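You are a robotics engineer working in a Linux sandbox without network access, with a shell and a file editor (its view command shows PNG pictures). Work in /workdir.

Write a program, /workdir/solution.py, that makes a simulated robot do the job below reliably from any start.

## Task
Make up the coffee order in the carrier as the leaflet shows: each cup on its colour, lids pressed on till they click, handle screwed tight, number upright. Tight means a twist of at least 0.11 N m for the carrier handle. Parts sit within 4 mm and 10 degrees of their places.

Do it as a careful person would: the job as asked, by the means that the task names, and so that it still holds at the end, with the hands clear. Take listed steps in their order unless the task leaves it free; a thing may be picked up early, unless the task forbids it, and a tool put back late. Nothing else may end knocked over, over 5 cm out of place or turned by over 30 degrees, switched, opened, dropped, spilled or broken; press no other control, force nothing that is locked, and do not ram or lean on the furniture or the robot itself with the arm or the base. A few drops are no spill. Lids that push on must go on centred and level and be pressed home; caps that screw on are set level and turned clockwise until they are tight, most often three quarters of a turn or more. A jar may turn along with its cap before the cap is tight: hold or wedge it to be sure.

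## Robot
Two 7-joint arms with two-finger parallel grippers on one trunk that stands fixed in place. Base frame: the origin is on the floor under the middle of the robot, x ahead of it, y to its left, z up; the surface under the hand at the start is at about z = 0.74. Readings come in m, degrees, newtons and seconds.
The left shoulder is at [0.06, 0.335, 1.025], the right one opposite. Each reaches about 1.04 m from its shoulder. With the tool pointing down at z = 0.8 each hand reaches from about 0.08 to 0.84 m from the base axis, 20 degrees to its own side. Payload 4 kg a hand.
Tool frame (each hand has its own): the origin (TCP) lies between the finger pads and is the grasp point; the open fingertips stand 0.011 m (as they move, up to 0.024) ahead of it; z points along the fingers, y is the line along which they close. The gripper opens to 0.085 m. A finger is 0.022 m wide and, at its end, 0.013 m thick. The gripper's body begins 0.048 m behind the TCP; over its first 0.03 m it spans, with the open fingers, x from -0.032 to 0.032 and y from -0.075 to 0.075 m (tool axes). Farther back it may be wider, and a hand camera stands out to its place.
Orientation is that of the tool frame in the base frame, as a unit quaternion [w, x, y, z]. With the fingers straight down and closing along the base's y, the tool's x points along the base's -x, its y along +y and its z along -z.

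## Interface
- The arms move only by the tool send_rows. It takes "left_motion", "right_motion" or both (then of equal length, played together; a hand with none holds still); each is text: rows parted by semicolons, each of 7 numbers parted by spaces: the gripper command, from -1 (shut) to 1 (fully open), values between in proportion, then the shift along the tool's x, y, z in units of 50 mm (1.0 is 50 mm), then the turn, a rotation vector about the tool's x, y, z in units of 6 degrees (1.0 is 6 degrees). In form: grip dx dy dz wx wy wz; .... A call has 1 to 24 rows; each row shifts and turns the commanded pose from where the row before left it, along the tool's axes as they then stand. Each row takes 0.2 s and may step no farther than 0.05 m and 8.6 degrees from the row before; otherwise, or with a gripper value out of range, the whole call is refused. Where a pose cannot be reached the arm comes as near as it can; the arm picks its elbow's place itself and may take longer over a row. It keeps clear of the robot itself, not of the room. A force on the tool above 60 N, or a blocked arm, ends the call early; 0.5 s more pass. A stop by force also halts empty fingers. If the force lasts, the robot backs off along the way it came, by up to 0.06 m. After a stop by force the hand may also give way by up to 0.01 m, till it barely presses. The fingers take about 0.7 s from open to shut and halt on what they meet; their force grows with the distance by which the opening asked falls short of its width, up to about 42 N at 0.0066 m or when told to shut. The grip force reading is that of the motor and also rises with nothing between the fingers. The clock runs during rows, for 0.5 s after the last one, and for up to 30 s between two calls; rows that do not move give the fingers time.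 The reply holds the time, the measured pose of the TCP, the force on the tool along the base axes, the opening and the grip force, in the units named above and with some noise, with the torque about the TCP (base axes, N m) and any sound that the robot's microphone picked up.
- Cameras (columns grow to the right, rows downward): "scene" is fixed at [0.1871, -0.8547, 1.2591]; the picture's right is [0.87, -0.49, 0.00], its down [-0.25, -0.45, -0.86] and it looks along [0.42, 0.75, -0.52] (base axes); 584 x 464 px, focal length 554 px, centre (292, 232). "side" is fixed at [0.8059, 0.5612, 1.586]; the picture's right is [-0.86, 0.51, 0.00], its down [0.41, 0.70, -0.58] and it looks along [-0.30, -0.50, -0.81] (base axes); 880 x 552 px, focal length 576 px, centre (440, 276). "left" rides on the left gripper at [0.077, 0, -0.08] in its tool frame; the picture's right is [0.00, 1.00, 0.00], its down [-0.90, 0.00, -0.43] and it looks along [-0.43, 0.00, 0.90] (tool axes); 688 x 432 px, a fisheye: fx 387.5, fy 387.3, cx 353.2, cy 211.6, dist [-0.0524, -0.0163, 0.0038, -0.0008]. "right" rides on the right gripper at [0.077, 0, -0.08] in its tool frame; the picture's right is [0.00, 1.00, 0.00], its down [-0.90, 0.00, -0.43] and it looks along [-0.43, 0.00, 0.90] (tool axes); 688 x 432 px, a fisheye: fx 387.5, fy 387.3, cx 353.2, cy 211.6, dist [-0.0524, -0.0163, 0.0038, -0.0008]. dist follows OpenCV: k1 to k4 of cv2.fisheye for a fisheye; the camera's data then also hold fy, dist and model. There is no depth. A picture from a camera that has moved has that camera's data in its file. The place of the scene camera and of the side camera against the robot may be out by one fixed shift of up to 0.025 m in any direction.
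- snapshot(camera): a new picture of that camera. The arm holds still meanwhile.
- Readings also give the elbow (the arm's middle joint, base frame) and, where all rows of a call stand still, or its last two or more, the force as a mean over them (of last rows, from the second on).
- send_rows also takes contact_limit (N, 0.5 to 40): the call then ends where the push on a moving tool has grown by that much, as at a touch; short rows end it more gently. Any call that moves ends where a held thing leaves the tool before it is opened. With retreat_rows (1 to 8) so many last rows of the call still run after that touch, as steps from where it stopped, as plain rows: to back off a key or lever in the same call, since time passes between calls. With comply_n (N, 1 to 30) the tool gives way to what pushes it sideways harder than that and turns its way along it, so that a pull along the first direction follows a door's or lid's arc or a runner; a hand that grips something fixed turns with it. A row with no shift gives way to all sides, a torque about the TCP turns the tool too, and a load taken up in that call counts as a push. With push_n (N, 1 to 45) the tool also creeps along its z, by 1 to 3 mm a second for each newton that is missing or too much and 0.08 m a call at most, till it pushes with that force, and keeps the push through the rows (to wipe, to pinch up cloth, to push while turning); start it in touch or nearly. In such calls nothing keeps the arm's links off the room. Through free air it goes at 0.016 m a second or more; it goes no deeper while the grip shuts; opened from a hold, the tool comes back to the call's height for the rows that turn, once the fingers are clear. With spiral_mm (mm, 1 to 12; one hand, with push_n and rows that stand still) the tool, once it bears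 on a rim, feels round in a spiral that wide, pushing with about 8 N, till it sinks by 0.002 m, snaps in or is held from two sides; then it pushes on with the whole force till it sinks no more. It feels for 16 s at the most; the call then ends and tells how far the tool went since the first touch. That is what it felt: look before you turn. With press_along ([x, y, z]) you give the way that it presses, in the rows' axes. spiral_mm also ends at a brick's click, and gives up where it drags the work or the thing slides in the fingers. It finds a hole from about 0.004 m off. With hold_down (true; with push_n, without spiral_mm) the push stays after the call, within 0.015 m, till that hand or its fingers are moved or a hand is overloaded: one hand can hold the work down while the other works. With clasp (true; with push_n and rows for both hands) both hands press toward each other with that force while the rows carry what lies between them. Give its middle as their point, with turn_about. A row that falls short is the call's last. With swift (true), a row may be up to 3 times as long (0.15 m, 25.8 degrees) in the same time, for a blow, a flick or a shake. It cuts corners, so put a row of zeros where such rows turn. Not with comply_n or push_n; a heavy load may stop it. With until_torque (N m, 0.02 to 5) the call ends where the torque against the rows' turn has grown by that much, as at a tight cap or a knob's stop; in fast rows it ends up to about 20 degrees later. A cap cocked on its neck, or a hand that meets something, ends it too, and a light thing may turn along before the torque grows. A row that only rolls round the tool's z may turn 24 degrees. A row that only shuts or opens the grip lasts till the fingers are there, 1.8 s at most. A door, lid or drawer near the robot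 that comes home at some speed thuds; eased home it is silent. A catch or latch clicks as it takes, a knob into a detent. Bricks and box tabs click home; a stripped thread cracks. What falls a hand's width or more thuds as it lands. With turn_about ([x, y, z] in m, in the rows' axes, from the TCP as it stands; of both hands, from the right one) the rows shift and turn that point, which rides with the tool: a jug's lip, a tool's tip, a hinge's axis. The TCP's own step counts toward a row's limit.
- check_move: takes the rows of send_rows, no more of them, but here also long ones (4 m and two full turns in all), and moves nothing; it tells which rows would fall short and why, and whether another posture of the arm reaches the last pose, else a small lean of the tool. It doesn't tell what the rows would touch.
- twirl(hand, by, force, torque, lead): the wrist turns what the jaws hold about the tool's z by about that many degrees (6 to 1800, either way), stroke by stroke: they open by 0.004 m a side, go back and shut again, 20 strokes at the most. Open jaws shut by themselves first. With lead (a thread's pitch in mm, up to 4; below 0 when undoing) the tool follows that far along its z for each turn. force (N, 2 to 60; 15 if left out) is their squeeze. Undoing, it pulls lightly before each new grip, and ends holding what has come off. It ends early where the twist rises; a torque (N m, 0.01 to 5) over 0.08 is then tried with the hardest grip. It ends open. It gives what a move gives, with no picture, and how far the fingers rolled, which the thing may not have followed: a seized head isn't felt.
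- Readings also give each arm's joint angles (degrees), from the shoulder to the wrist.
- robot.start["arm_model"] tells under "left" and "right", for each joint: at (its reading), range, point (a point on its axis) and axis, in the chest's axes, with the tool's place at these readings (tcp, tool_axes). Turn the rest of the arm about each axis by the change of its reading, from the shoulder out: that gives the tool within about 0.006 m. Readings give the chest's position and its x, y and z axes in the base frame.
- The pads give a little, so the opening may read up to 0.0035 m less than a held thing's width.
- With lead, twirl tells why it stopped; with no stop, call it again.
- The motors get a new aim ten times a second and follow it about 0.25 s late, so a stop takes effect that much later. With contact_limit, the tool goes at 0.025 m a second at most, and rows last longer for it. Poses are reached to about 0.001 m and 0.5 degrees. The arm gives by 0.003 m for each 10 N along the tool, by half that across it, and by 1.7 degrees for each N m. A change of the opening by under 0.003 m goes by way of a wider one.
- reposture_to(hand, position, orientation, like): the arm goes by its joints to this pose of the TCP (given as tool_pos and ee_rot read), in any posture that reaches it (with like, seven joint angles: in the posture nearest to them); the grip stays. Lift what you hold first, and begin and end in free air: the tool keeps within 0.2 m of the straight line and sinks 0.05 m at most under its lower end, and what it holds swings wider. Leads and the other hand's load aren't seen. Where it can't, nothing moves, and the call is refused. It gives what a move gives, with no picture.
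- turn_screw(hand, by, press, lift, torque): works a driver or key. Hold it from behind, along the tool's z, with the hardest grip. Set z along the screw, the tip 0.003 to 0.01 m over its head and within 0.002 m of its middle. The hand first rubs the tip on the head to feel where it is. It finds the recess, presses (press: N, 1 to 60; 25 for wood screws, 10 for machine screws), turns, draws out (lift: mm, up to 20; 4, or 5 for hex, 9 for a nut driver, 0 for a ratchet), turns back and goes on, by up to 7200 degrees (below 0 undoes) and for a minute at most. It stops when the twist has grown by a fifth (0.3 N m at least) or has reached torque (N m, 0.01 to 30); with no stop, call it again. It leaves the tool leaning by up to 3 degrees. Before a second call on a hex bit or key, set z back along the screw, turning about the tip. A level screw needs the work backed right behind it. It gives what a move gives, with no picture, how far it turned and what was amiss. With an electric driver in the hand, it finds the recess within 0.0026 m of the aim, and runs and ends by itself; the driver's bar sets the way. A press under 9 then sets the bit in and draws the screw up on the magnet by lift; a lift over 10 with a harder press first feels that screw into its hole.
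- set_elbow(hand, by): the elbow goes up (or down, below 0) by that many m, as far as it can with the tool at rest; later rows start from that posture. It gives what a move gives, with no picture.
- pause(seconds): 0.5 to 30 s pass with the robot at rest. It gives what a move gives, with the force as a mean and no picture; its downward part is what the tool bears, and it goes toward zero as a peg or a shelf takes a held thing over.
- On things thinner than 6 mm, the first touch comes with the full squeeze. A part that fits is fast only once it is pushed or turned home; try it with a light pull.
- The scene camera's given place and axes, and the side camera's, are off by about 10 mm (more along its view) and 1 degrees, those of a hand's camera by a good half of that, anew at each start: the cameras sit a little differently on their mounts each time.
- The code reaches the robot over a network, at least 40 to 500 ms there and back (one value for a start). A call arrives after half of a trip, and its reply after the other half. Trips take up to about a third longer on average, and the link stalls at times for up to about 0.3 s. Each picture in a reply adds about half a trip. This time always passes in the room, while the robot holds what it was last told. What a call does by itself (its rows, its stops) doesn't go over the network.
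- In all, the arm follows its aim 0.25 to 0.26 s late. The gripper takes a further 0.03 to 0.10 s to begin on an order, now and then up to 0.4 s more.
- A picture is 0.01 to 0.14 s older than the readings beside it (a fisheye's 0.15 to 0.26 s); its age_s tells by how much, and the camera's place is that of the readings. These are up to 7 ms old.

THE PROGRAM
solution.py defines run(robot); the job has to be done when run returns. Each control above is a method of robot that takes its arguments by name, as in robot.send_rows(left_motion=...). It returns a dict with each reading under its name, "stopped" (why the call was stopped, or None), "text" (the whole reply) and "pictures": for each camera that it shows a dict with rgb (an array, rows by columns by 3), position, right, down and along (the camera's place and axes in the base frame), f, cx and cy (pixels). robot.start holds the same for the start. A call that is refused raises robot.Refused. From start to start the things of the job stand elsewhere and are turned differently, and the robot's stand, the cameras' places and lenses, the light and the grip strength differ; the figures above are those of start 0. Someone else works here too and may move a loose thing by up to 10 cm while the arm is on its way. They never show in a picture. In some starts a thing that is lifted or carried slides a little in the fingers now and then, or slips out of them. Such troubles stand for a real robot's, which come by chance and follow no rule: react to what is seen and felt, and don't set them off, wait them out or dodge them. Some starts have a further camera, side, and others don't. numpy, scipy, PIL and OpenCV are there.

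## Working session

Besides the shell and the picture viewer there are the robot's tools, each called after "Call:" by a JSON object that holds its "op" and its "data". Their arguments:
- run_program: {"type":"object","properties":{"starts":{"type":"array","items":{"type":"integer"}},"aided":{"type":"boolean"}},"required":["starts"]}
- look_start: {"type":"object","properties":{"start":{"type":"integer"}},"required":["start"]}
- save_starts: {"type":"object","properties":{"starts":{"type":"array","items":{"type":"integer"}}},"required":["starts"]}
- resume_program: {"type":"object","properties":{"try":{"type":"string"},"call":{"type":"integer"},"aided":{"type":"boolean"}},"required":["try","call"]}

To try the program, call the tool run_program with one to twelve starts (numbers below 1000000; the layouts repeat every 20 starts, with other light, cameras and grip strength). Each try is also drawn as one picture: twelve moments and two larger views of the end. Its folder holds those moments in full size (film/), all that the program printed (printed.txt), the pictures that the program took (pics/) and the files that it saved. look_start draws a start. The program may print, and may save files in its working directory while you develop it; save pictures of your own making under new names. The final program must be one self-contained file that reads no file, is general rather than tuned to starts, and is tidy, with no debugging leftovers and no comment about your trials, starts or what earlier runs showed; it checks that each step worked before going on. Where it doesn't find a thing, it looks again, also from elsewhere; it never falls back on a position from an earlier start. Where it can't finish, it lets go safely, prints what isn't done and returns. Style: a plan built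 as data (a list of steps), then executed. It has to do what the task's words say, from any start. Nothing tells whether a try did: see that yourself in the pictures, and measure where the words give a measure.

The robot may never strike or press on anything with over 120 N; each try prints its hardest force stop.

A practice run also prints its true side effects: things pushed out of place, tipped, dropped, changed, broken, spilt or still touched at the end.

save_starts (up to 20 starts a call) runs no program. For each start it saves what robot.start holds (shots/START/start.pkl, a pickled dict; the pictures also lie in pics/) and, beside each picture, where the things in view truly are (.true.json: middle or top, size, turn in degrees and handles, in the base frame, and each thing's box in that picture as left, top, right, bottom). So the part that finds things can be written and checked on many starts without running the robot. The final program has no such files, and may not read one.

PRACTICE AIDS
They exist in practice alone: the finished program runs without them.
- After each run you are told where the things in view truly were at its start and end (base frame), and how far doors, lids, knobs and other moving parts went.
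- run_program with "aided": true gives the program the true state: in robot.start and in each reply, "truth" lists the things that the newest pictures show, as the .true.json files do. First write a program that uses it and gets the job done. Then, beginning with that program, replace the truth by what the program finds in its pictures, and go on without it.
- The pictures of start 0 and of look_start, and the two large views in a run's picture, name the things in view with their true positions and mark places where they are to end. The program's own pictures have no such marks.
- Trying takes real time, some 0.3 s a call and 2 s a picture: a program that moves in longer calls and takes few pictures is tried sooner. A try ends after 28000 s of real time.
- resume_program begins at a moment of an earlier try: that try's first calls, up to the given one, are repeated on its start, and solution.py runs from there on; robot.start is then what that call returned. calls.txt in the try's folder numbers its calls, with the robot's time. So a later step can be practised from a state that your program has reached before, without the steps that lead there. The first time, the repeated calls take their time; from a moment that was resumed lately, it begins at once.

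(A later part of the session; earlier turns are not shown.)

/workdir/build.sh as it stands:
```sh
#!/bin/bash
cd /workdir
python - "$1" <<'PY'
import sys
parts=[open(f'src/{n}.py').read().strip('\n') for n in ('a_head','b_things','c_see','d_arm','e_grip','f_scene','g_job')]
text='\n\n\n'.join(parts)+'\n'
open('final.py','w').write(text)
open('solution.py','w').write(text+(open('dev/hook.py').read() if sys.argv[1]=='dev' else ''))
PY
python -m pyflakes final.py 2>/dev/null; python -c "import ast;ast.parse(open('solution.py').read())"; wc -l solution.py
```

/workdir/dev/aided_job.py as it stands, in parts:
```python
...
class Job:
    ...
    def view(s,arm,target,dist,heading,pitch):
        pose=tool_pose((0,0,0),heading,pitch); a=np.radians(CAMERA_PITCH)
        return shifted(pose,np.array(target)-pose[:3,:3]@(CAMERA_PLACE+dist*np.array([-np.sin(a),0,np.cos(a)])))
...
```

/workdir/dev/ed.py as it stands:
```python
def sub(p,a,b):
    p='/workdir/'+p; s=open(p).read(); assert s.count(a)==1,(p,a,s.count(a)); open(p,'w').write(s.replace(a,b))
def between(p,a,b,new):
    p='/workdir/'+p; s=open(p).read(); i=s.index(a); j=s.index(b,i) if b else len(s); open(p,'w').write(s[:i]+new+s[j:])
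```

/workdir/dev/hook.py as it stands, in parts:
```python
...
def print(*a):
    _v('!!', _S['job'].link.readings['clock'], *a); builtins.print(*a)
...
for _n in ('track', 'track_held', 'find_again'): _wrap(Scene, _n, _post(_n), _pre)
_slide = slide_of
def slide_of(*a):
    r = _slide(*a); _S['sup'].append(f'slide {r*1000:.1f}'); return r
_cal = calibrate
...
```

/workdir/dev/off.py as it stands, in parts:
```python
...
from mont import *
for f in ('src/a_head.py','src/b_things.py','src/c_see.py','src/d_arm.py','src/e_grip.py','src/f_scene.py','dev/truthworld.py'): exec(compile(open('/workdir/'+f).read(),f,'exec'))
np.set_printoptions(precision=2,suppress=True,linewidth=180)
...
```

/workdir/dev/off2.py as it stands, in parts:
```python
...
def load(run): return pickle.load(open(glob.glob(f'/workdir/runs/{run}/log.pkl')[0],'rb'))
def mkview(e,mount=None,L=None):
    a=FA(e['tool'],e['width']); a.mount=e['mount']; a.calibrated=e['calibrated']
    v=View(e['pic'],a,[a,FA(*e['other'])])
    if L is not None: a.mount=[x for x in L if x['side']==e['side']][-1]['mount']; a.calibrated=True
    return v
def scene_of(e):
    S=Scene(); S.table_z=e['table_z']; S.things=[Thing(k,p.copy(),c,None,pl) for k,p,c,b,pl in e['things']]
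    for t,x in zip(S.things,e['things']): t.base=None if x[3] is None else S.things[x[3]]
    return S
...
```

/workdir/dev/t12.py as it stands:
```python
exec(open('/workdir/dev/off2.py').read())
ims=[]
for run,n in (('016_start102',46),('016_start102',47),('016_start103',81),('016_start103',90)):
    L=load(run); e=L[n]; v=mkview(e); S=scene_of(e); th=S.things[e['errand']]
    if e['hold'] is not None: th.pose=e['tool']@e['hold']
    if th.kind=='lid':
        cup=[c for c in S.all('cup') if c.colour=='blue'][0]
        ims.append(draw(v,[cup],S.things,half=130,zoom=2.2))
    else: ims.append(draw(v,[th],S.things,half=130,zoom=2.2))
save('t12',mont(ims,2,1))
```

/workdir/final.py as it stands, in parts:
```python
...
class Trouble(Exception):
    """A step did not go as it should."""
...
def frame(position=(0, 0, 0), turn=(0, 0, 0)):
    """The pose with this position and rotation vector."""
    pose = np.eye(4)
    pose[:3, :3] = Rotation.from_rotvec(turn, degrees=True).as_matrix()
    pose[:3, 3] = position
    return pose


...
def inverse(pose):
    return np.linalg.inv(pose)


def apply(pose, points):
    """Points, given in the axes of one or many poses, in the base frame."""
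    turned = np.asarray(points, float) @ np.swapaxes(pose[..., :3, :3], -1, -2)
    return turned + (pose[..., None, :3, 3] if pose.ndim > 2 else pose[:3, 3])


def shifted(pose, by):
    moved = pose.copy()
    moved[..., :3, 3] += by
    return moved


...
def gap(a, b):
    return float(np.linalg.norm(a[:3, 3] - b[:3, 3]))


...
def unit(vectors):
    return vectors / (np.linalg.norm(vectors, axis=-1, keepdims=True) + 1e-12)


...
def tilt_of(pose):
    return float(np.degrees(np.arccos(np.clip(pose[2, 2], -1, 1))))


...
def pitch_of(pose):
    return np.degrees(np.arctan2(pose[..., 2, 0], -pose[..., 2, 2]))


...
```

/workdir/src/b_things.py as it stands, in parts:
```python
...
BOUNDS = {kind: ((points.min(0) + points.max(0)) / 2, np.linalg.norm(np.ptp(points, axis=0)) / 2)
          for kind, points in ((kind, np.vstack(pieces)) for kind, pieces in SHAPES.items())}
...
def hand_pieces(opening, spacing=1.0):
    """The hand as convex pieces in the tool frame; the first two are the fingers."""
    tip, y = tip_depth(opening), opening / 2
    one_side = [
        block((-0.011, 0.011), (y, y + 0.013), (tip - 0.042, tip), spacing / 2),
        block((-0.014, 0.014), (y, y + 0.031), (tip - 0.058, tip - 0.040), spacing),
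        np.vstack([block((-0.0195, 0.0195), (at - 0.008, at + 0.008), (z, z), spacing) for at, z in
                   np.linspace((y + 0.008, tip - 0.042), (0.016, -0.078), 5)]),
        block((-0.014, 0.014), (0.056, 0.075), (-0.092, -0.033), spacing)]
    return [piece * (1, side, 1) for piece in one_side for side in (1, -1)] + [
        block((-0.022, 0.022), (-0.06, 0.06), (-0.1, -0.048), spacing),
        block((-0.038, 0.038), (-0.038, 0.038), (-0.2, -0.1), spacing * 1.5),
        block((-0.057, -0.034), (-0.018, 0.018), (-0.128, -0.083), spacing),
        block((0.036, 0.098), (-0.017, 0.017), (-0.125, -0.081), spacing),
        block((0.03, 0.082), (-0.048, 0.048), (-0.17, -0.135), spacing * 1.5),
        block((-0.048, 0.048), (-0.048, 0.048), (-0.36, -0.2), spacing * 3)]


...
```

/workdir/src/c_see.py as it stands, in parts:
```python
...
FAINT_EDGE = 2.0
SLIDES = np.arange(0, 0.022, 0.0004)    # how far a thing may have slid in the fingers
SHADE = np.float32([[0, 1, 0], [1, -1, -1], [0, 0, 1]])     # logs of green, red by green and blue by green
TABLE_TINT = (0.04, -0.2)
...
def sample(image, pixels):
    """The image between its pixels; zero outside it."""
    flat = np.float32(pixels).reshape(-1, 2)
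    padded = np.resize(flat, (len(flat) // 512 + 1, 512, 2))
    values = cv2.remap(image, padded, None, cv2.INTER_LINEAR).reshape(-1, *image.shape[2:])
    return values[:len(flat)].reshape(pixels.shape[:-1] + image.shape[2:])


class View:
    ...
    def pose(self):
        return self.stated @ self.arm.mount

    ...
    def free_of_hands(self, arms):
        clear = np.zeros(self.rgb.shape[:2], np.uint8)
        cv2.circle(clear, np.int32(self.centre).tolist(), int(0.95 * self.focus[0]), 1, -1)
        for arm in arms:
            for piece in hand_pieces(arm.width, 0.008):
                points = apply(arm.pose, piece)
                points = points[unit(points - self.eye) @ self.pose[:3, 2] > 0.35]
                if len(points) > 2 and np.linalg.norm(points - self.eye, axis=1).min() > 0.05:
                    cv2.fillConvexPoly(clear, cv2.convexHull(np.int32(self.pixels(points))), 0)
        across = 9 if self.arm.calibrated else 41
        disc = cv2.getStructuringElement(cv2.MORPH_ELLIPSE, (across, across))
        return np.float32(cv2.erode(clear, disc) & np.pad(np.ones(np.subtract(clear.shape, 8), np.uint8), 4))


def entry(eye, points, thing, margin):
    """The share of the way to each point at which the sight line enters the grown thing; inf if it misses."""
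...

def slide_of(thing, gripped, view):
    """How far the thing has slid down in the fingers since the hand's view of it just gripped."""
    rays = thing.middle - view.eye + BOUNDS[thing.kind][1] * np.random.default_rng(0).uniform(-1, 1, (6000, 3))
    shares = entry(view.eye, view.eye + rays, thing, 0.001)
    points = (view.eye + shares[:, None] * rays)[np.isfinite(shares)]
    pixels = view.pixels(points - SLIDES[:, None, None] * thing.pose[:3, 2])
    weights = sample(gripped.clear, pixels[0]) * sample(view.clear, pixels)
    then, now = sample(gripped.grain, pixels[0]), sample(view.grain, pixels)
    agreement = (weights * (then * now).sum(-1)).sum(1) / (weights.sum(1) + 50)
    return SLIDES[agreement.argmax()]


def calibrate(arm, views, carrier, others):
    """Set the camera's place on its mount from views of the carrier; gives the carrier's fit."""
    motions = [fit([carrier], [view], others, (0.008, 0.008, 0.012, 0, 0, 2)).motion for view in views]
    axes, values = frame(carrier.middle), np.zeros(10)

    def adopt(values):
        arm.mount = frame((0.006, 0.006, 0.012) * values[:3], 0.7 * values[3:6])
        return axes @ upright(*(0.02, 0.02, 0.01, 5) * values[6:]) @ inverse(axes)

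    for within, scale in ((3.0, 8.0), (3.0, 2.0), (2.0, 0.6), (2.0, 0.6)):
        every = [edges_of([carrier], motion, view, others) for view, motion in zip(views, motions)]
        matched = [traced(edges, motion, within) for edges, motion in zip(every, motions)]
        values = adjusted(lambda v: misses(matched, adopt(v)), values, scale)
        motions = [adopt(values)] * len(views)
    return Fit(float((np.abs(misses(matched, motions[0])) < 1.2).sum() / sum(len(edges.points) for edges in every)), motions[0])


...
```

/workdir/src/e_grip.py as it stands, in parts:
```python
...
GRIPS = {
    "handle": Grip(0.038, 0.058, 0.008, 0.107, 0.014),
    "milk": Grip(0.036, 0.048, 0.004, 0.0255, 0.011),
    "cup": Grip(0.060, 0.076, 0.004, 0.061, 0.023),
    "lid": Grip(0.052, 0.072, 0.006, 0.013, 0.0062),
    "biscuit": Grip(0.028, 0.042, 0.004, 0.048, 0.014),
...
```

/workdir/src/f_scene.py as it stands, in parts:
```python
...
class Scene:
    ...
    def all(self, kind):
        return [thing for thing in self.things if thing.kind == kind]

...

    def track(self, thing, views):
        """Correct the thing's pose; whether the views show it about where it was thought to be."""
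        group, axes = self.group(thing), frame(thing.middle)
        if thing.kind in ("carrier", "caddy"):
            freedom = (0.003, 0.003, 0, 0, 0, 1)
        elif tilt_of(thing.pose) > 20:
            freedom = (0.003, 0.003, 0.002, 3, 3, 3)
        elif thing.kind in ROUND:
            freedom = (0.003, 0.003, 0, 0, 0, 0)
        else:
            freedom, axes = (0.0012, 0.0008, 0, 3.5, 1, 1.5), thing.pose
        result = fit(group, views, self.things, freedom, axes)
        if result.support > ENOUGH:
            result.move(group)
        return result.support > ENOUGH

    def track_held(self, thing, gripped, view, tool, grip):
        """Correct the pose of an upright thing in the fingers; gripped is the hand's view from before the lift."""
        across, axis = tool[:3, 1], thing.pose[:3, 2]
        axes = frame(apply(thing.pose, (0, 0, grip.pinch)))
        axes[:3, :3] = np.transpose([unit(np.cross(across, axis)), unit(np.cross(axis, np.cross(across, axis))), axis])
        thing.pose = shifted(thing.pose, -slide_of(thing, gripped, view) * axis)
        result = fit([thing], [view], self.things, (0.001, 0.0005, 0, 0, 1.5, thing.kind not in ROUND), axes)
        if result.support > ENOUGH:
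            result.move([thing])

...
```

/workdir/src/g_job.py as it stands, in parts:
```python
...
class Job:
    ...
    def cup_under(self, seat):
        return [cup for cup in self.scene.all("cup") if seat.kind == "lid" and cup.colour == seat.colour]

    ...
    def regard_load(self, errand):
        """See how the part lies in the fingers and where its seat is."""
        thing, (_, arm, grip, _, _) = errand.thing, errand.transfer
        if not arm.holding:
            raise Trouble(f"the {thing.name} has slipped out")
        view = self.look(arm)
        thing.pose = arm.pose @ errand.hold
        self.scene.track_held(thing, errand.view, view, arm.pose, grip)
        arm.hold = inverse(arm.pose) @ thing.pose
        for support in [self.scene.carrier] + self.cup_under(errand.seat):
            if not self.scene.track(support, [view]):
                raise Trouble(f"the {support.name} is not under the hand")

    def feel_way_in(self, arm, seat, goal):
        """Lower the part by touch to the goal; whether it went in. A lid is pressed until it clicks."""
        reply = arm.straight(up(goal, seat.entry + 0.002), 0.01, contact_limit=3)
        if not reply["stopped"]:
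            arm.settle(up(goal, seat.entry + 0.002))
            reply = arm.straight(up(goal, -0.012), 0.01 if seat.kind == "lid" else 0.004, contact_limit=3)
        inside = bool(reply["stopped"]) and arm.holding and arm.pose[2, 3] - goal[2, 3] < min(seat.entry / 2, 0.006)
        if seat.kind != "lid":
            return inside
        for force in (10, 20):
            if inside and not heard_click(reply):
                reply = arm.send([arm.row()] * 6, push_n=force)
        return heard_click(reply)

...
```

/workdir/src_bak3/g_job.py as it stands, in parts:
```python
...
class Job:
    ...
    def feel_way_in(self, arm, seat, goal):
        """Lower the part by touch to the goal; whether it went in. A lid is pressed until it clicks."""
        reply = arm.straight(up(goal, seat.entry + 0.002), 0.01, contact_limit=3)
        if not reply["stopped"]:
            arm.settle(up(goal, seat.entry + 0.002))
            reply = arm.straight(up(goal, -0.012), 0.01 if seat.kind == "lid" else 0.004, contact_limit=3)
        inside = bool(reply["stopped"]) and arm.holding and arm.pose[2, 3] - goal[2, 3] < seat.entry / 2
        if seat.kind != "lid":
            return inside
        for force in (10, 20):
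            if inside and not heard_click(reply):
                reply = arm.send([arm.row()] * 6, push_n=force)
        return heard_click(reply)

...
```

View /workdir/v/t12.png

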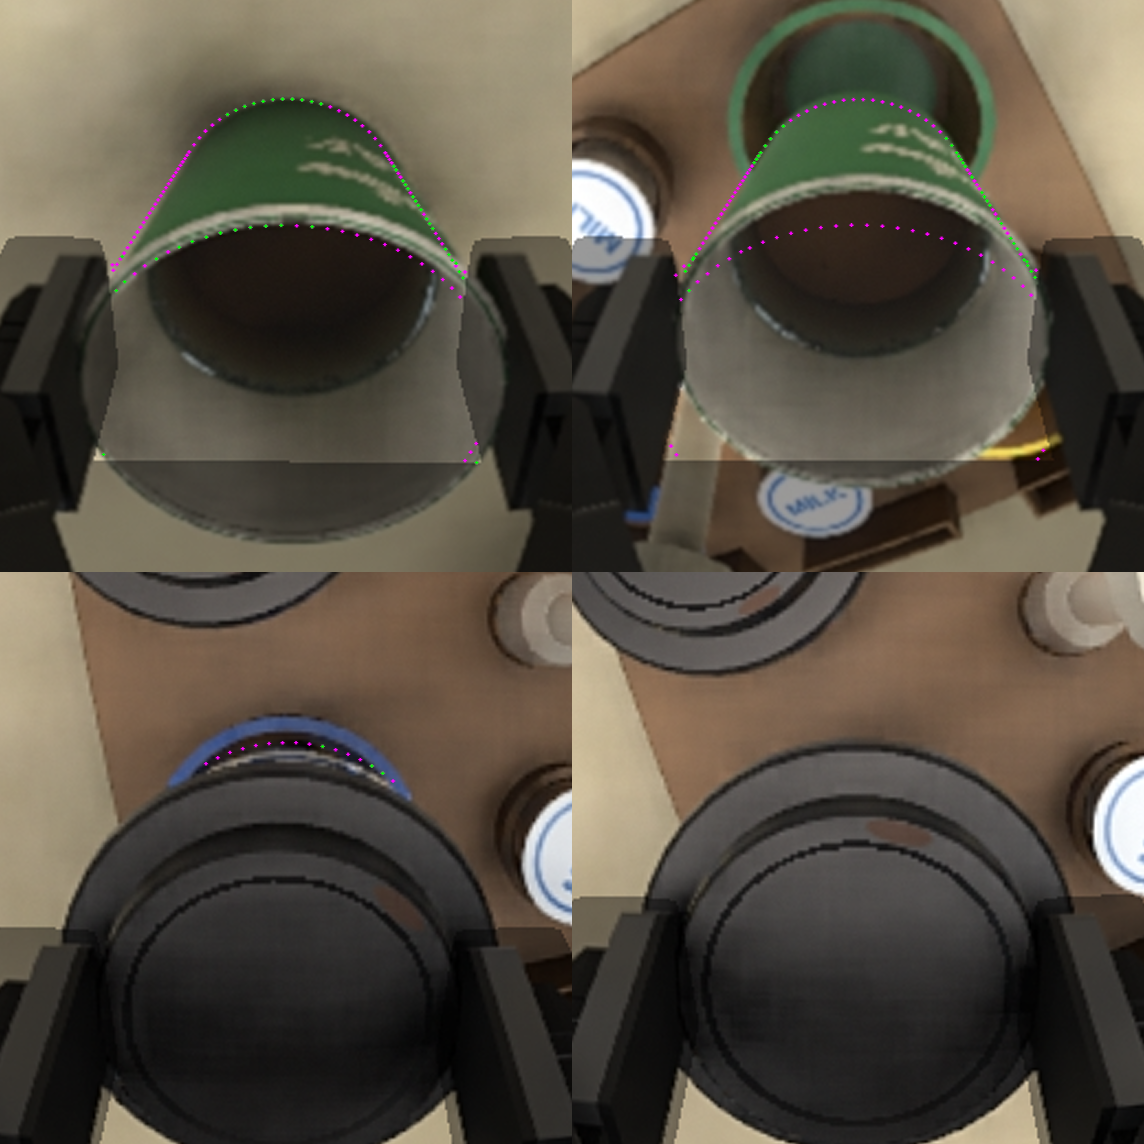

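```bash
cd /workdir; cat > /tmp/e7.py <<'E'
exec(open('/workdir/dev/ed.py').read())
sub('src/c_see.py','''    pixels = view.pixels(points - SLIDES''','''    if thing.kind == "cup":
        points = points[np.linalg.norm(apply(inverse(thing.pose), points) - (0, 0, 0.062), axis=1) > 0.0275]
    pixels = view.pixels(points - SLIDES''')
sub('src/f_scene.py','def track(self, thing, views):','def track(self, thing, views, spread=0.003):')
sub('src/f_scene.py','freedom = (0.003, 0.003, 0, 0, 0, 1)','freedom = (spread, spread, 0, 0, 0, 1)')
sub('src/f_scene.py','freedom = (0.003, 0.003, 0.002, 3, 3, 3)','freedom = (spread, spread, 0.002, 3, 3, 3)')
sub('src/f_scene.py','freedom = (0.003, 0.003, 0, 0, 0, 0)','freedom = (spread, spread, 0, 0, 0, 0)')
between('src/g_job.py','        for support in [self.scene.carrier]','    def feel_way_in','''        if not self.scene.track(self.scene.carrier, [view]):
            raise Trouble("the carrier is not under the hand")
        for cup in self.cup_under(errand.seat):
            self.scene.track(cup, [view], spread=0.0005)    # the lid may hide nearly all of it

''')
E
python /tmp/e7.py; ./build.sh dev; cat > dev/t13.py <<'E'
exec(open('/workdir/dev/off2.py').read())
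KIND={'cup carrier': 'carrier', 'carrier handle': 'handle', 'number tag': 'tag', 'wrapped biscuit': 'biscuit', 'milk portion': 'milk', 'espresso lid': 'lid'}
def err(th,e):
    tr=[t for t in e['truth'] if KIND.get(t['name'],'cup' if 'espresso cup' in t['name'] else '')==th.kind]
    t=min(tr,key=lambda t:np.linalg.norm(t['centre']-th.middle)); return np.round((th.middle-t['centre'])*1000,1),t['tilt']
for run in sys.argv[1:]:
    L=load(run); out=[]
    for a,e in zip(L,L[1:]):
        if e['hold'] is None or a['hold'] is not None: continue
        S=scene_of(e); th=S.things[e['errand']]; th.pose=e['tool']@e['hold']; v=mkview(e); e0=err(th,e)[0]
        s=slide_of(th,mkview(a),v); S.track_held(th,mkview(a),v,e['tool'],GRIPS[th.kind])
        o=f'{th.kind[:3]} {s*1000:.1f}/{e0[2]}'
        if th.kind=='lid':
            cup=min(S.all('cup'),key=lambda c:gap(c.pose,th.pose)); S.track(S.carrier,[v]); c0=err(cup,e)[0]; S.track(cup,[v],0.0005); o+=f' cup{c0[:2]}>{err(cup,e)[0][:2]}'
        out.append(o)
    print(run,'; '.join(out))
E
python dev/t13.py 016_start102 016_start103 016_start101 016_start105
```

```text
1630 solution.py
016_start102 han 0.0/-0.3; mil 0.0/-1.0; mil 0.0/-1.0; cup 8.0/16.2; cup 0.0/-2.2; cup 0.0/-1.3; cup 0.0/-2.2; cup 0.0/-1.3; lid 0.0/-0.5 cup[1. 1.]>[0.9 0.9]; lid 0.0/-2.0 cup[-0.6  1. ]>[-0.7  1.1]; lid 0.0/-1.4 cup[-1.1  0.7]>[-1.   0.8]; lid 0.0/-1.5 cup[0.  1.3]>[-0.3  0.9]; bis 0.0/-1.6; bis 0.0/-1.2; tag 0.0/-1.6
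016_start103 han 0.0/0.4; mil 0.0/-0.0; mil 0.0/-0.5; cup 0.0/0.0; cup 0.0/0.2; cup 0.0/-1.3; cup 0.0/-0.3; lid 0.0/-0.2 cup[1.  0.3]>[0.9 0.4]; lid 0.0/0.1 cup[ 1. -0.]>[ 1.  -0.1]; lid 0.0/-0.3 cup[ 1.2 -0.3]>[ 1.4 -0.3]; lid 2.8/2.3 cup[ 1.4 -0.4]>[ 1.4 -0.4]; lid 0.0/0.5 cup[ 6.6 -2.3]>[ 6.6 -2.3]; lid 0.0/0.7 cup[ 6.6 -2.1]>[ 6.6 -2.1]; lid 0.0/-0.1 cup[ 6.4 -1.3]>[ 6.4 -1.3]; bis 0.0/-0.2; bis 2.0/2.0; tag 6.0/6.7
016_start101 han 0.0/-0.2; mil 0.0/0.2; mil 0.0/0.5; cup 0.0/-0.5; cup 0.0/0.4; cup 0.0/0.6; cup 0.0/0.8; lid 0.0/0.3 cup[-0.6  1.1]>[-0.6  1.6]; lid 0.0/0.0 cup[0.4 1.9]>[0.3 1.9]; lid 0.0/0.7 cup[0.5 0.4]>[0.3 0.8]; lid 0.4/-0.2 cup[-0.2  2.1]>[-0.2  1.9]; bis 0.0/0.5; bis 0.0/0.0; tag 0.0/0.1
016_start105 han 0.0/0.4; mil 0.0/-0.7; mil 0.0/-0.0; cup 0.0/0.2; cup 0.0/0.2; cup 0.0/-0.6; cup 0.0/-0.6; lid 0.0/0.6 cup[-0.9  0.2]>[-0.8  0.4]; lid 0.0/0.2 cup[-0.3  0.6]>[-0.4  1. ]; lid 0.4/0.2 cup[-0.   1.1]>[-0.   1.1]; lid 0.0/-0.0 cup[-0.8  0.3]>[-0.9  0.4]; bis 0.0/0.3; bis 2.4/2.3; tag 0.0/-0.7
```

```bash
cd /workdir; cat > dev/t14.py <<'E'
exec(open('/workdir/dev/t13.py').read().split('for run in')[0])
for run in sys.argv[1:]:
    L=load(run)
    for a,e in zip(L,L[1:]):
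        if e['hold'] is None or a['hold'] is not None: continue
        S=scene_of(e); th=S.things[e['errand']]; th.pose=e['tool']@e['hold']; e1,t1=err(th,e); th.pose=a['tool']@e['hold']; e0,t0=err(th,a)
        d=-(e['tool'][:3,:3].T@e1-a['tool'][:3,:3].T@e0)
        if np.linalg.norm(d)>1.8: print(run,e['n'],th.kind,'pitch',round(pitch_of(e['tool'])),'moved in tool frame',d,'tilt',t0,t1,'width',a['width'],e['width'])
E
python dev/t14.py 016_start102 016_start103 016_start101 016_start105
```

```text
016_start102 47 cup pitch 0 moved in tool frame [-4.415 -0.133 17.603] tilt 0 1 width 0.0601 0.0607
016_start103 81 lid pitch 14 moved in tool frame [0.257 0.18  2.021] tilt 0 0 width 0.0517 0.0509
016_start103 112 biscuit pitch 0 moved in tool frame [ 0.987 -0.727  1.572] tilt 0 1 width 0.0282 0.0282
016_start103 117 tag pitch 0 moved in tool frame [-0.205  0.24   6.284] tilt 0 1 width 0.0498 0.0498
016_start105 91 biscuit pitch 0 moved in tool frame [-0.157 -0.552  2.215] tilt 1 1 width 0.0279 0.0279
```

```bash
cd /workdir; cat > /tmp/e8.py <<'E'
exec(open('/workdir/dev/ed.py').read())
between('src/c_see.py','def slide_of(','def calibrate(','''def slippage(thing, gripped, view, axes):
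    """The thing's motion in the fingers since the hand's view of it just gripped.

    It is sought as a shift along x, a slide down z and a turn round y of these axes.
    """
    rays = thing.middle - view.eye + BOUNDS[thing.kind][1] * np.random.default_rng(0).uniform(-1, 1, (4000, 3))
    shares = entry(view.eye, view.eye + rays, thing, 0.001)
    points = (view.eye + shares[:, None] * rays)[np.isfinite(shares)]
    if thing.kind == "cup":
        points = points[np.linalg.norm(apply(inverse(thing.pose), points) - (0, 0, 0.062), axis=1) > 0.0275]
    points = points[sample(gripped.clear, view.pixels(points)) > 0.5][:800]
    best = np.zeros(3)
    for blur, ticks in ((2.0, (range(-6, 7), range(23), range(-12, 13, 3))), (0.5, [np.linspace(-1.2, 1.2, 9)] * 3)):
        trials = best + np.array(list(product(*ticks)))
        motions = axes @ np.array([frame((x / 1000, 0, -z / 1000), (0, turn, 0)) for x, z, turn in trials]) @ inverse(axes)
        then = sample(cv2.GaussianBlur(gripped.grain, (0, 0), blur), view.pixels(points))
        grain = cv2.GaussianBlur(view.grain, (0, 0), blur) * view.clear[..., None]
        now = np.vstack([sample(grain, view.pixels(apply(some, points))) for some in np.array_split(motions, 9)])
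        agreement = (then * now).sum((1, 2)) / np.sqrt((then ** 2).sum() * (now ** 2).sum((1, 2)) + 1)
        i = np.argmax(agreement - 0.01 * ((trials / (3, 15, 4)) ** 2).sum(1))
        best = trials[i]
    return motions[i]


''')
sub('src/c_see.py','SLIDES = np.arange(0, 0.022, 0.0004)    # how far a thing may have slid in the fingers\n','')
sub('src/f_scene.py','thing.pose = shifted(thing.pose, -slide_of(thing, gripped, view) * axis)','thing.pose = slippage(thing, gripped, view, axes) @ thing.pose')
sub('dev/hook.py',"""_slide = slide_of
def slide_of(*a):
    r = _slide(*a); _S['sup'].append(f'slide {r*1000:.1f}'); return r""","""_slide = slippage
def slippage(*a):
    r = _slide(*a); m = inverse(a[3]) @ r @ a[3]; _S['sup'].append(f'slide {np.linalg.norm(m[:3,3])*1000:.1f} x{m[0,3]*1000:.1f} t{tilt_of(m):.1f}'); return r""")
E
python /tmp/e8.py; ./build.sh dev; cat > dev/t15.py <<'E'
exec(open('/workdir/dev/t13.py').read().split('for run in')[0])
_sl=slippage
def slippage(*a):
    r=_sl(*a); m=inverse(a[3])@r@a[3]; SUP.append(f'{m[0,3]*1000:.1f},{-m[2,3]*1000:.1f},{tilt_of(m):.0f}'); return r
for run in sys.argv[1:]:
    L=load(run); out=[]; t0=time.time()
    for p,e in zip(L,L[1:]):
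        if e['hold'] is None: continue
        if p['hold'] is None: a=p; h=e['hold']
        S=scene_of(e); th=S.things[e['errand']]; th.pose=e['tool']@h; v=mkview(e); SUP.clear()
        S.track_held(th,mkview(a),v,e['tool'],GRIPS[th.kind]); er,t=err(th,e)
        out.append(f"{th.kind[:3]} {SUP[0]}"+(f" {SUP[1]} {er} {tilt_of(th.pose):.0f}/{t}" if np.abs(er).max()>2 or max(map(abs,eval(SUP[0])))>1 or t>2 else ''))
    print(run,round(time.time()-t0),'; '.join(out))
E
python dev/t15.py 016_start102 016_start103 016_start101 016_start105
```

```text
1639 solution.py
016_start102 16 han 0.0,-0.0,0; han 0.0,-0.0,0; mil 0.1,0.1,0; mil -0.0,-0.0,1; cup 1.7,11.1,1 0.51 [ 2.2 -1.4  5.1] 1/1; cup 2.3,12.6,3 0.53 [ 1.9 -1.   4.1] 4/5; cup 1.3,10.2,4 0.46 [ 3.  -0.7  6.1] 5/6; cup 1.6,10.2,1 0.51 [ 2.2 -0.6  5.1] 1/3; cup 2.6,11.6,2 0.51 [ 2.6 -1.1  4.2] 4/6; cup 1.3,9.9,3 0.48 [ 2.7 -0.7  5.5] 5/6; cup 0.0,2.1,1 0.41 [-1.3  0.1 13.3] 1/10; cup 0.3,0.6,0 0.77 [-0.  -0.7 -2.8] 0/1; cup 0.3,0.6,0; cup 0.3,0.9,0 0.79 [-0.4  0.3 -3.1] 0/0; cup -0.0,0.0,0; lid -0.0,0.3,0; lid 0.6,0.9,1 0.76 [-0.6 -0.  -2.9] 3/0; lid 0.0,0.0,0; lid 0.4,0.4,1; bis 1.7,2.4,2 0.81 [-3.5  0.6 -4. ] 1/2; bis 2.0,2.7,2 0.74 [-3.5  0.2 -3.9] 1/1; tag -0.0,0.0,0 0.82 [-2.2 -0.1 -1.6] 0/1
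016_start103 16 han -0.0,-0.0,0; mil 0.0,-0.0,0; mil 1.2,0.9,1 0.67 [-1.4 -1.6 -1.4] 2/0; cup 0.3,0.6,0; cup 0.3,0.6,0; cup -0.0,-0.0,0; cup 0.0,-0.0,0; lid 0.0,-0.0,0; lid 0.4,0.8,0; lid 0.4,0.4,0; lid -0.3,2.4,0 0.83 [ 0.7 -0.2 -0.1] 0/0; lid 0.0,0.9,7 0.85 [ 0.3 -0.3 -0.2] 8/10; lid 0.0,0.6,6 0.85 [ 0.9 -0.7  0.2] 7/8; lid 0.0,0.6,7 0.87 [ 0.9 -0.1  0.3] 9/10; lid 0.0,-0.0,0; lid 0.0,-0.0,0; lid 0.3,0.3,0; bis 0.3,0.3,0; bis 0.9,3.2,0 0.84 [-0.2 -0.7 -1.1] 1/1; tag 0.0,6.0,0 0.88 [ 1.3 -0.1  0.7] 0/1
016_start101 13 han -0.0,0.0,0; mil -0.0,-0.0,0; mil 0.0,0.0,0; cup 0.0,-0.0,0; cup 0.0,-0.0,0; cup 0.0,-0.0,0; cup -0.0,-0.0,0; lid -0.0,-0.0,1; lid 0.3,0.6,0; lid 0.7,1.4,0 0.72 [-0.4  1.8 -0.7] 1/0; lid 0.7,1.1,0 0.66 [-0.   1.2 -1.3] 1/1; bis -0.0,-0.0,0; bis -0.3,-0.6,0; bis 2.0,2.7,2 0.63 [-1.7  0.3 -2.6] 1/1; tag 0.0,0.0,0
016_start105 14 han 0.3,0.3,0; mil -0.0,-0.0,0; mil 0.6,0.9,1; cup 0.0,-0.0,0; cup -0.0,-0.0,0; cup 0.0,0.0,0; cup -0.0,-0.0,0; lid 0.0,0.1,0; lid 0.4,0.8,0; lid 0.4,0.8,0; lid 0.4,0.8,0; bis 1.7,2.4,2 0.82 [-2.   0.2 -2.1] 0/1; bis 1.6,4.6,2 0.82 [-2.8  0.2 -2.2] 1/1; tag 0.0,-0.0,0
```

```bash
cd /workdir; cat > dev/t16.py <<'E'
exec(open('/workdir/dev/t13.py').read().split('for run in')[0])
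np.set_printoptions(precision=2)
def land(thing,gripped,view,axes,blur,xs,zs,turn=0):
    rays = thing.middle - view.eye + BOUNDS[thing.kind][1] * np.random.default_rng(0).uniform(-1, 1, (8000, 3))
    shares = entry(view.eye, view.eye + rays, thing, MARG)
    points = (view.eye + shares[:, None] * rays)[np.isfinite(shares)]
    if thing.kind == "cup":
        points = points[np.linalg.norm(apply(inverse(thing.pose), points) - (0, 0, 0.062), axis=1) > 0.0275]
    points = points[sample(gripped.clear, view.pixels(points)) > 0.5]
    then = sample(cv2.GaussianBlur(gripped.grain, (0, 0), blur), view.pixels(points))
    grain = cv2.GaussianBlur(view.grain, (0, 0), blur) * view.clear[..., None]
    out=[]
    for x in xs:
        now=sample(grain,view.pixels(apply(axes@np.array([frame((x/1000,0,-z/1000),(0,turn,0)) for z in zs])@inverse(axes),points)))
        out.append((then * now).sum((1, 2)) / np.sqrt((then ** 2).sum() * (now ** 2).sum((1, 2)) + 1))
    return np.array(out),len(points)
for run,n in (('016_start102',47),('016_start102',107),('016_start105',91)):
    L=load(run); 
    while L[n]['hold'] is None: n+=1
    e=L[n]; S=scene_of(e); th=S.things[e['errand']]; th.pose=e['tool']@e['hold']; v=mkview(e); g=mkview(L[n-1]); tool=e['tool']
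    across, axis = tool[:3, 1], th.pose[:3, 2]
    axes = frame(apply(th.pose, (0, 0, GRIPS[th.kind].pinch)))
    axes[:3, :3] = np.transpose([unit(np.cross(across, axis)), unit(np.cross(axis, np.cross(across, axis))), axis])
    for MARG in (0.001,0.0):
        zs=np.arange(-1,22,0.5); xs=np.arange(-1,7); A,k=land(th,g,v,axes,0.7,xs,zs)
        print(run,n,th.kind,MARG,k,[(int(x),float(zs[a.argmax()]),round(float(a.max()),2)) for x,a in zip(xs,A)])
E
python dev/t16.py
```

```text
016_start102 47 cup 0.001 896 [(-1, 5.0, 0.7), (0, 7.5, 0.75), (1, 10.0, 0.79), (2, 12.0, 0.82), (3, 14.0, 0.83), (4, 16.5, 0.83), (5, 19.0, 0.83), (6, 21.5, 0.84)]
016_start102 47 cup 0.0 789 [(-1, 5.5, 0.75), (0, 8.0, 0.79), (1, 10.0, 0.82), (2, 12.0, 0.84), (3, 14.5, 0.85), (4, 17.0, 0.85), (5, 19.0, 0.86), (6, 21.5, 0.87)]
016_start102 108 biscuit 0.001 2251 [(-1, -1.0, 0.64), (0, 0.0, 0.7), (1, 1.5, 0.69), (2, 3.0, 0.66), (3, 4.0, 0.63), (4, 5.5, 0.59), (5, 7.0, 0.56), (6, 8.5, 0.51)]
016_start102 108 biscuit 0.0 2123 [(-1, -1.0, 0.63), (0, 0.0, 0.7), (1, 1.5, 0.69), (2, 3.0, 0.66), (3, 4.0, 0.63), (4, 5.5, 0.6), (5, 7.0, 0.56), (6, 8.5, 0.52)]
016_start105 91 biscuit 0.001 2190 [(-1, 1.0, 0.62), (0, 2.0, 0.63), (1, 3.5, 0.63), (2, 5.0, 0.62), (3, 6.5, 0.59), (4, 8.0, 0.56), (5, 9.5, 0.53), (6, 11.0, 0.5)]
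016_start105 91 biscuit 0.0 2093 [(-1, 1.0, 0.63), (0, 2.0, 0.63), (1, 3.5, 0.63), (2, 5.0, 0.62), (3, 7.0, 0.6), (4, 8.5, 0.58), (5, 10.0, 0.55), (6, 11.5, 0.53)]
```

```bash
cd /workdir; cat > /tmp/e9.py <<'E'
exec(open('/workdir/dev/ed.py').read())
sub('src/c_see.py',"        i = np.argmax(agreement - 0.01 * ((trials / (3, 15, 4)) ** 2).sum(1))\n","""        shift, slide, turn = trials.T
        i = np.argmax(agreement - 0.03 * np.log((1 + (shift / (1 + 0.2 * slide)) ** 2) * (1 + turn ** 2 / 2)) - 0.001 * abs(slide))
""")
sub('src/c_see.py',"((2.0, (range(-6, 7)","((1.5, (range(-6, 7)")
sub('src/c_see.py',"view.eye + rays, thing, 0.001)","view.eye + rays, thing, 0.0005)")
sub('src/g_job.py','< min(seat.entry / 2, 0.006)','< seat.entry / 2')
E
python /tmp/e9.py; ./build.sh dev; python dev/t15.py 016_start102 016_start103 016_start101 016_start105
```

```text
1640 solution.py
016_start102 18 han 0.0,-0.0,0; han 0.0,-0.0,0; mil -0.0,0.0,0; mil -0.0,-0.0,0; cup 1.7,11.4,1 0.51 [ 2.1 -1.3  4.8] 1/1; cup 1.9,10.2,0 0.5 [ 2.7 -1.1  6.4] 4/5; cup 0.6,6.2,0 0.43 [ 1.1 -0.2 10.1] 0/6; cup 1.3,9.9,0 0.51 [ 2.3 -0.6  5.4] 1/3; cup 0.3,5.6,0 0.44 [ 0.7 -0.8 10.3] 2/6; cup 1.3,8.3,0 0.46 [ 2.8 -0.9  7.1] 4/6; cup -0.3,2.4,0 0.42 [-0.6 -0.3 13. ] 0/10; cup 0.0,-0.0,0 0.76 [ 0.1 -0.8 -2.2] 0/1; cup 0.0,-0.0,0; cup 0.3,0.9,0 0.79 [-0.4  0.3 -3.1] 0/0; cup 0.0,-0.0,0; lid -0.0,0.3,0; lid 0.0,-0.0,0; lid 0.0,-0.0,0; lid 0.0,-0.3,0; bis -0.0,-0.0,0; bis -0.0,-0.0,0; tag -0.0,0.0,0 0.82 [-2.2 -0.1 -1.6] 0/1
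016_start103 14 han -0.0,-0.0,0; mil 0.0,-0.0,0; mil 0.0,-0.0,0; cup 0.0,-0.0,0; cup 0.0,0.0,0; cup -0.0,-0.0,0; cup 0.0,-0.0,0; lid 0.0,-0.0,0; lid 0.0,0.0,0; lid 0.0,-0.0,0; lid -0.6,1.8,0 0.79 [ 0.8 -0.2  0.5] 1/0; lid 0.0,0.9,8 0.86 [ 0.4 -0.4 -0.2] 9/10; lid 0.0,0.9,6 0.84 [ 0.9 -0.8 -0.1] 7/8; lid 0.0,0.3,8 0.87 [ 1.  -0.1  0.6] 9/10; lid 0.0,-0.0,0; lid 0.0,-0.0,0; lid 0.0,-0.0,0; bis 0.0,-0.0,0; bis -0.0,2.0,0 0.78 [ 0.8 -0.7  0. ] 1/1; tag 0.0,6.0,0 0.88 [ 1.3 -0.1  0.7] 0/1
016_start101 11 han -0.0,0.0,0; mil -0.0,0.0,0; mil 0.0,-0.0,0; cup 0.0,-0.0,0; cup 0.0,-0.0,0; cup 0.0,-0.0,0; cup -0.0,-0.0,0; lid -0.0,-0.0,0; lid 0.3,0.6,0; lid 0.4,1.1,0 0.72 [-0.3  1.6 -0.4] 0/0; lid 0.4,0.8,0; bis -0.0,-0.0,0; bis 0.0,0.0,0; bis 0.0,-0.0,0; tag 0.0,0.0,0
016_start105 10 han 0.3,0.3,0; mil -0.0,-0.0,0; mil -0.0,0.0,0; cup 0.0,-0.0,0; cup -0.0,-0.0,0; cup 0.0,0.0,0; cup -0.0,-0.0,0; lid 0.0,-0.0,0; lid 0.0,0.3,0; lid 0.0,0.3,0; lid 0.0,-0.0,0; bis 0.0,-0.0,0; bis 0.0,2.3,0 0.81 [-1.3  0.2  0. ] 1/1; tag 0.0,-0.0,0
```

```bash
cd /workdir; cat > /tmp/e10.py <<'E'
exec(open('/workdir/dev/ed.py').read())
sub('src/c_see.py',"            for piece in hand_pieces(arm.width, 0.008):\n","            for piece in hand_pieces(arm.width, 0.008)[:8 if arm is self.arm else None]:\n")
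sub('src/b_things.py','the first two are the fingers."""','the first two are the fingers, the next six their links."""')
E
python /tmp/e10.py; ./build.sh dev; python dev/t15.py 016_start102 016_start105; python dev/t12.py
```

```text
1640 solution.py
016_start102 15 han 0.0,-0.0,0; han 0.0,-0.0,0; mil -0.0,0.0,0; mil -0.0,-0.0,0; cup 4.7,18.1,0 0.78 [-0.2 -0.6 -1.9] 1/1; cup 4.3,17.6,4 0.75 [ 0.3 -0.7 -0.9] 5/5; cup 0.6,6.2,0 0.38 [ 0.6 -0.3 10.1] 0/6; cup 5.0,18.3,1 0.72 [-1.   0.1 -3. ] 2/3; cup 0.3,5.6,0 0.42 [ 1.4 -1.5 10.3] 0/6; cup 4.7,17.7,4 0.73 [ 0.1 -0.2 -2.3] 6/6; cup 0.0,3.6,1 0.36 [-0.1 -0.3 11.8] 1/10; cup 0.0,-0.0,0 0.78 [ 0.2 -0.9 -2.2] 0/1; cup 0.0,-0.0,0; cup 0.0,0.3,0 0.77 [-0.5  0.5 -2.5] 0/0; cup 0.3,0.6,0; lid -0.0,0.3,0; lid 0.0,-0.0,0; lid 0.0,-0.0,0; lid 0.0,-0.3,0; bis -0.0,-0.0,0; bis -0.0,-0.0,0; tag -0.0,0.0,0 0.82 [-2.2 -0.1 -1.6] 0/1
016_start105 11 han 0.3,0.3,0; mil -0.0,-0.0,0; mil -0.0,0.0,0; cup 0.0,-0.0,0; cup -0.0,-0.0,0; cup 0.0,0.0,0; cup -0.0,-0.0,0; lid 0.0,-0.0,0; lid 0.0,0.3,0; lid 0.0,0.3,0; lid 0.0,-0.0,0; bis 0.0,-0.0,0; bis 0.0,2.3,0 0.81 [-1.3  0.2  0. ] 1/1; tag 0.0,-0.0,0
```

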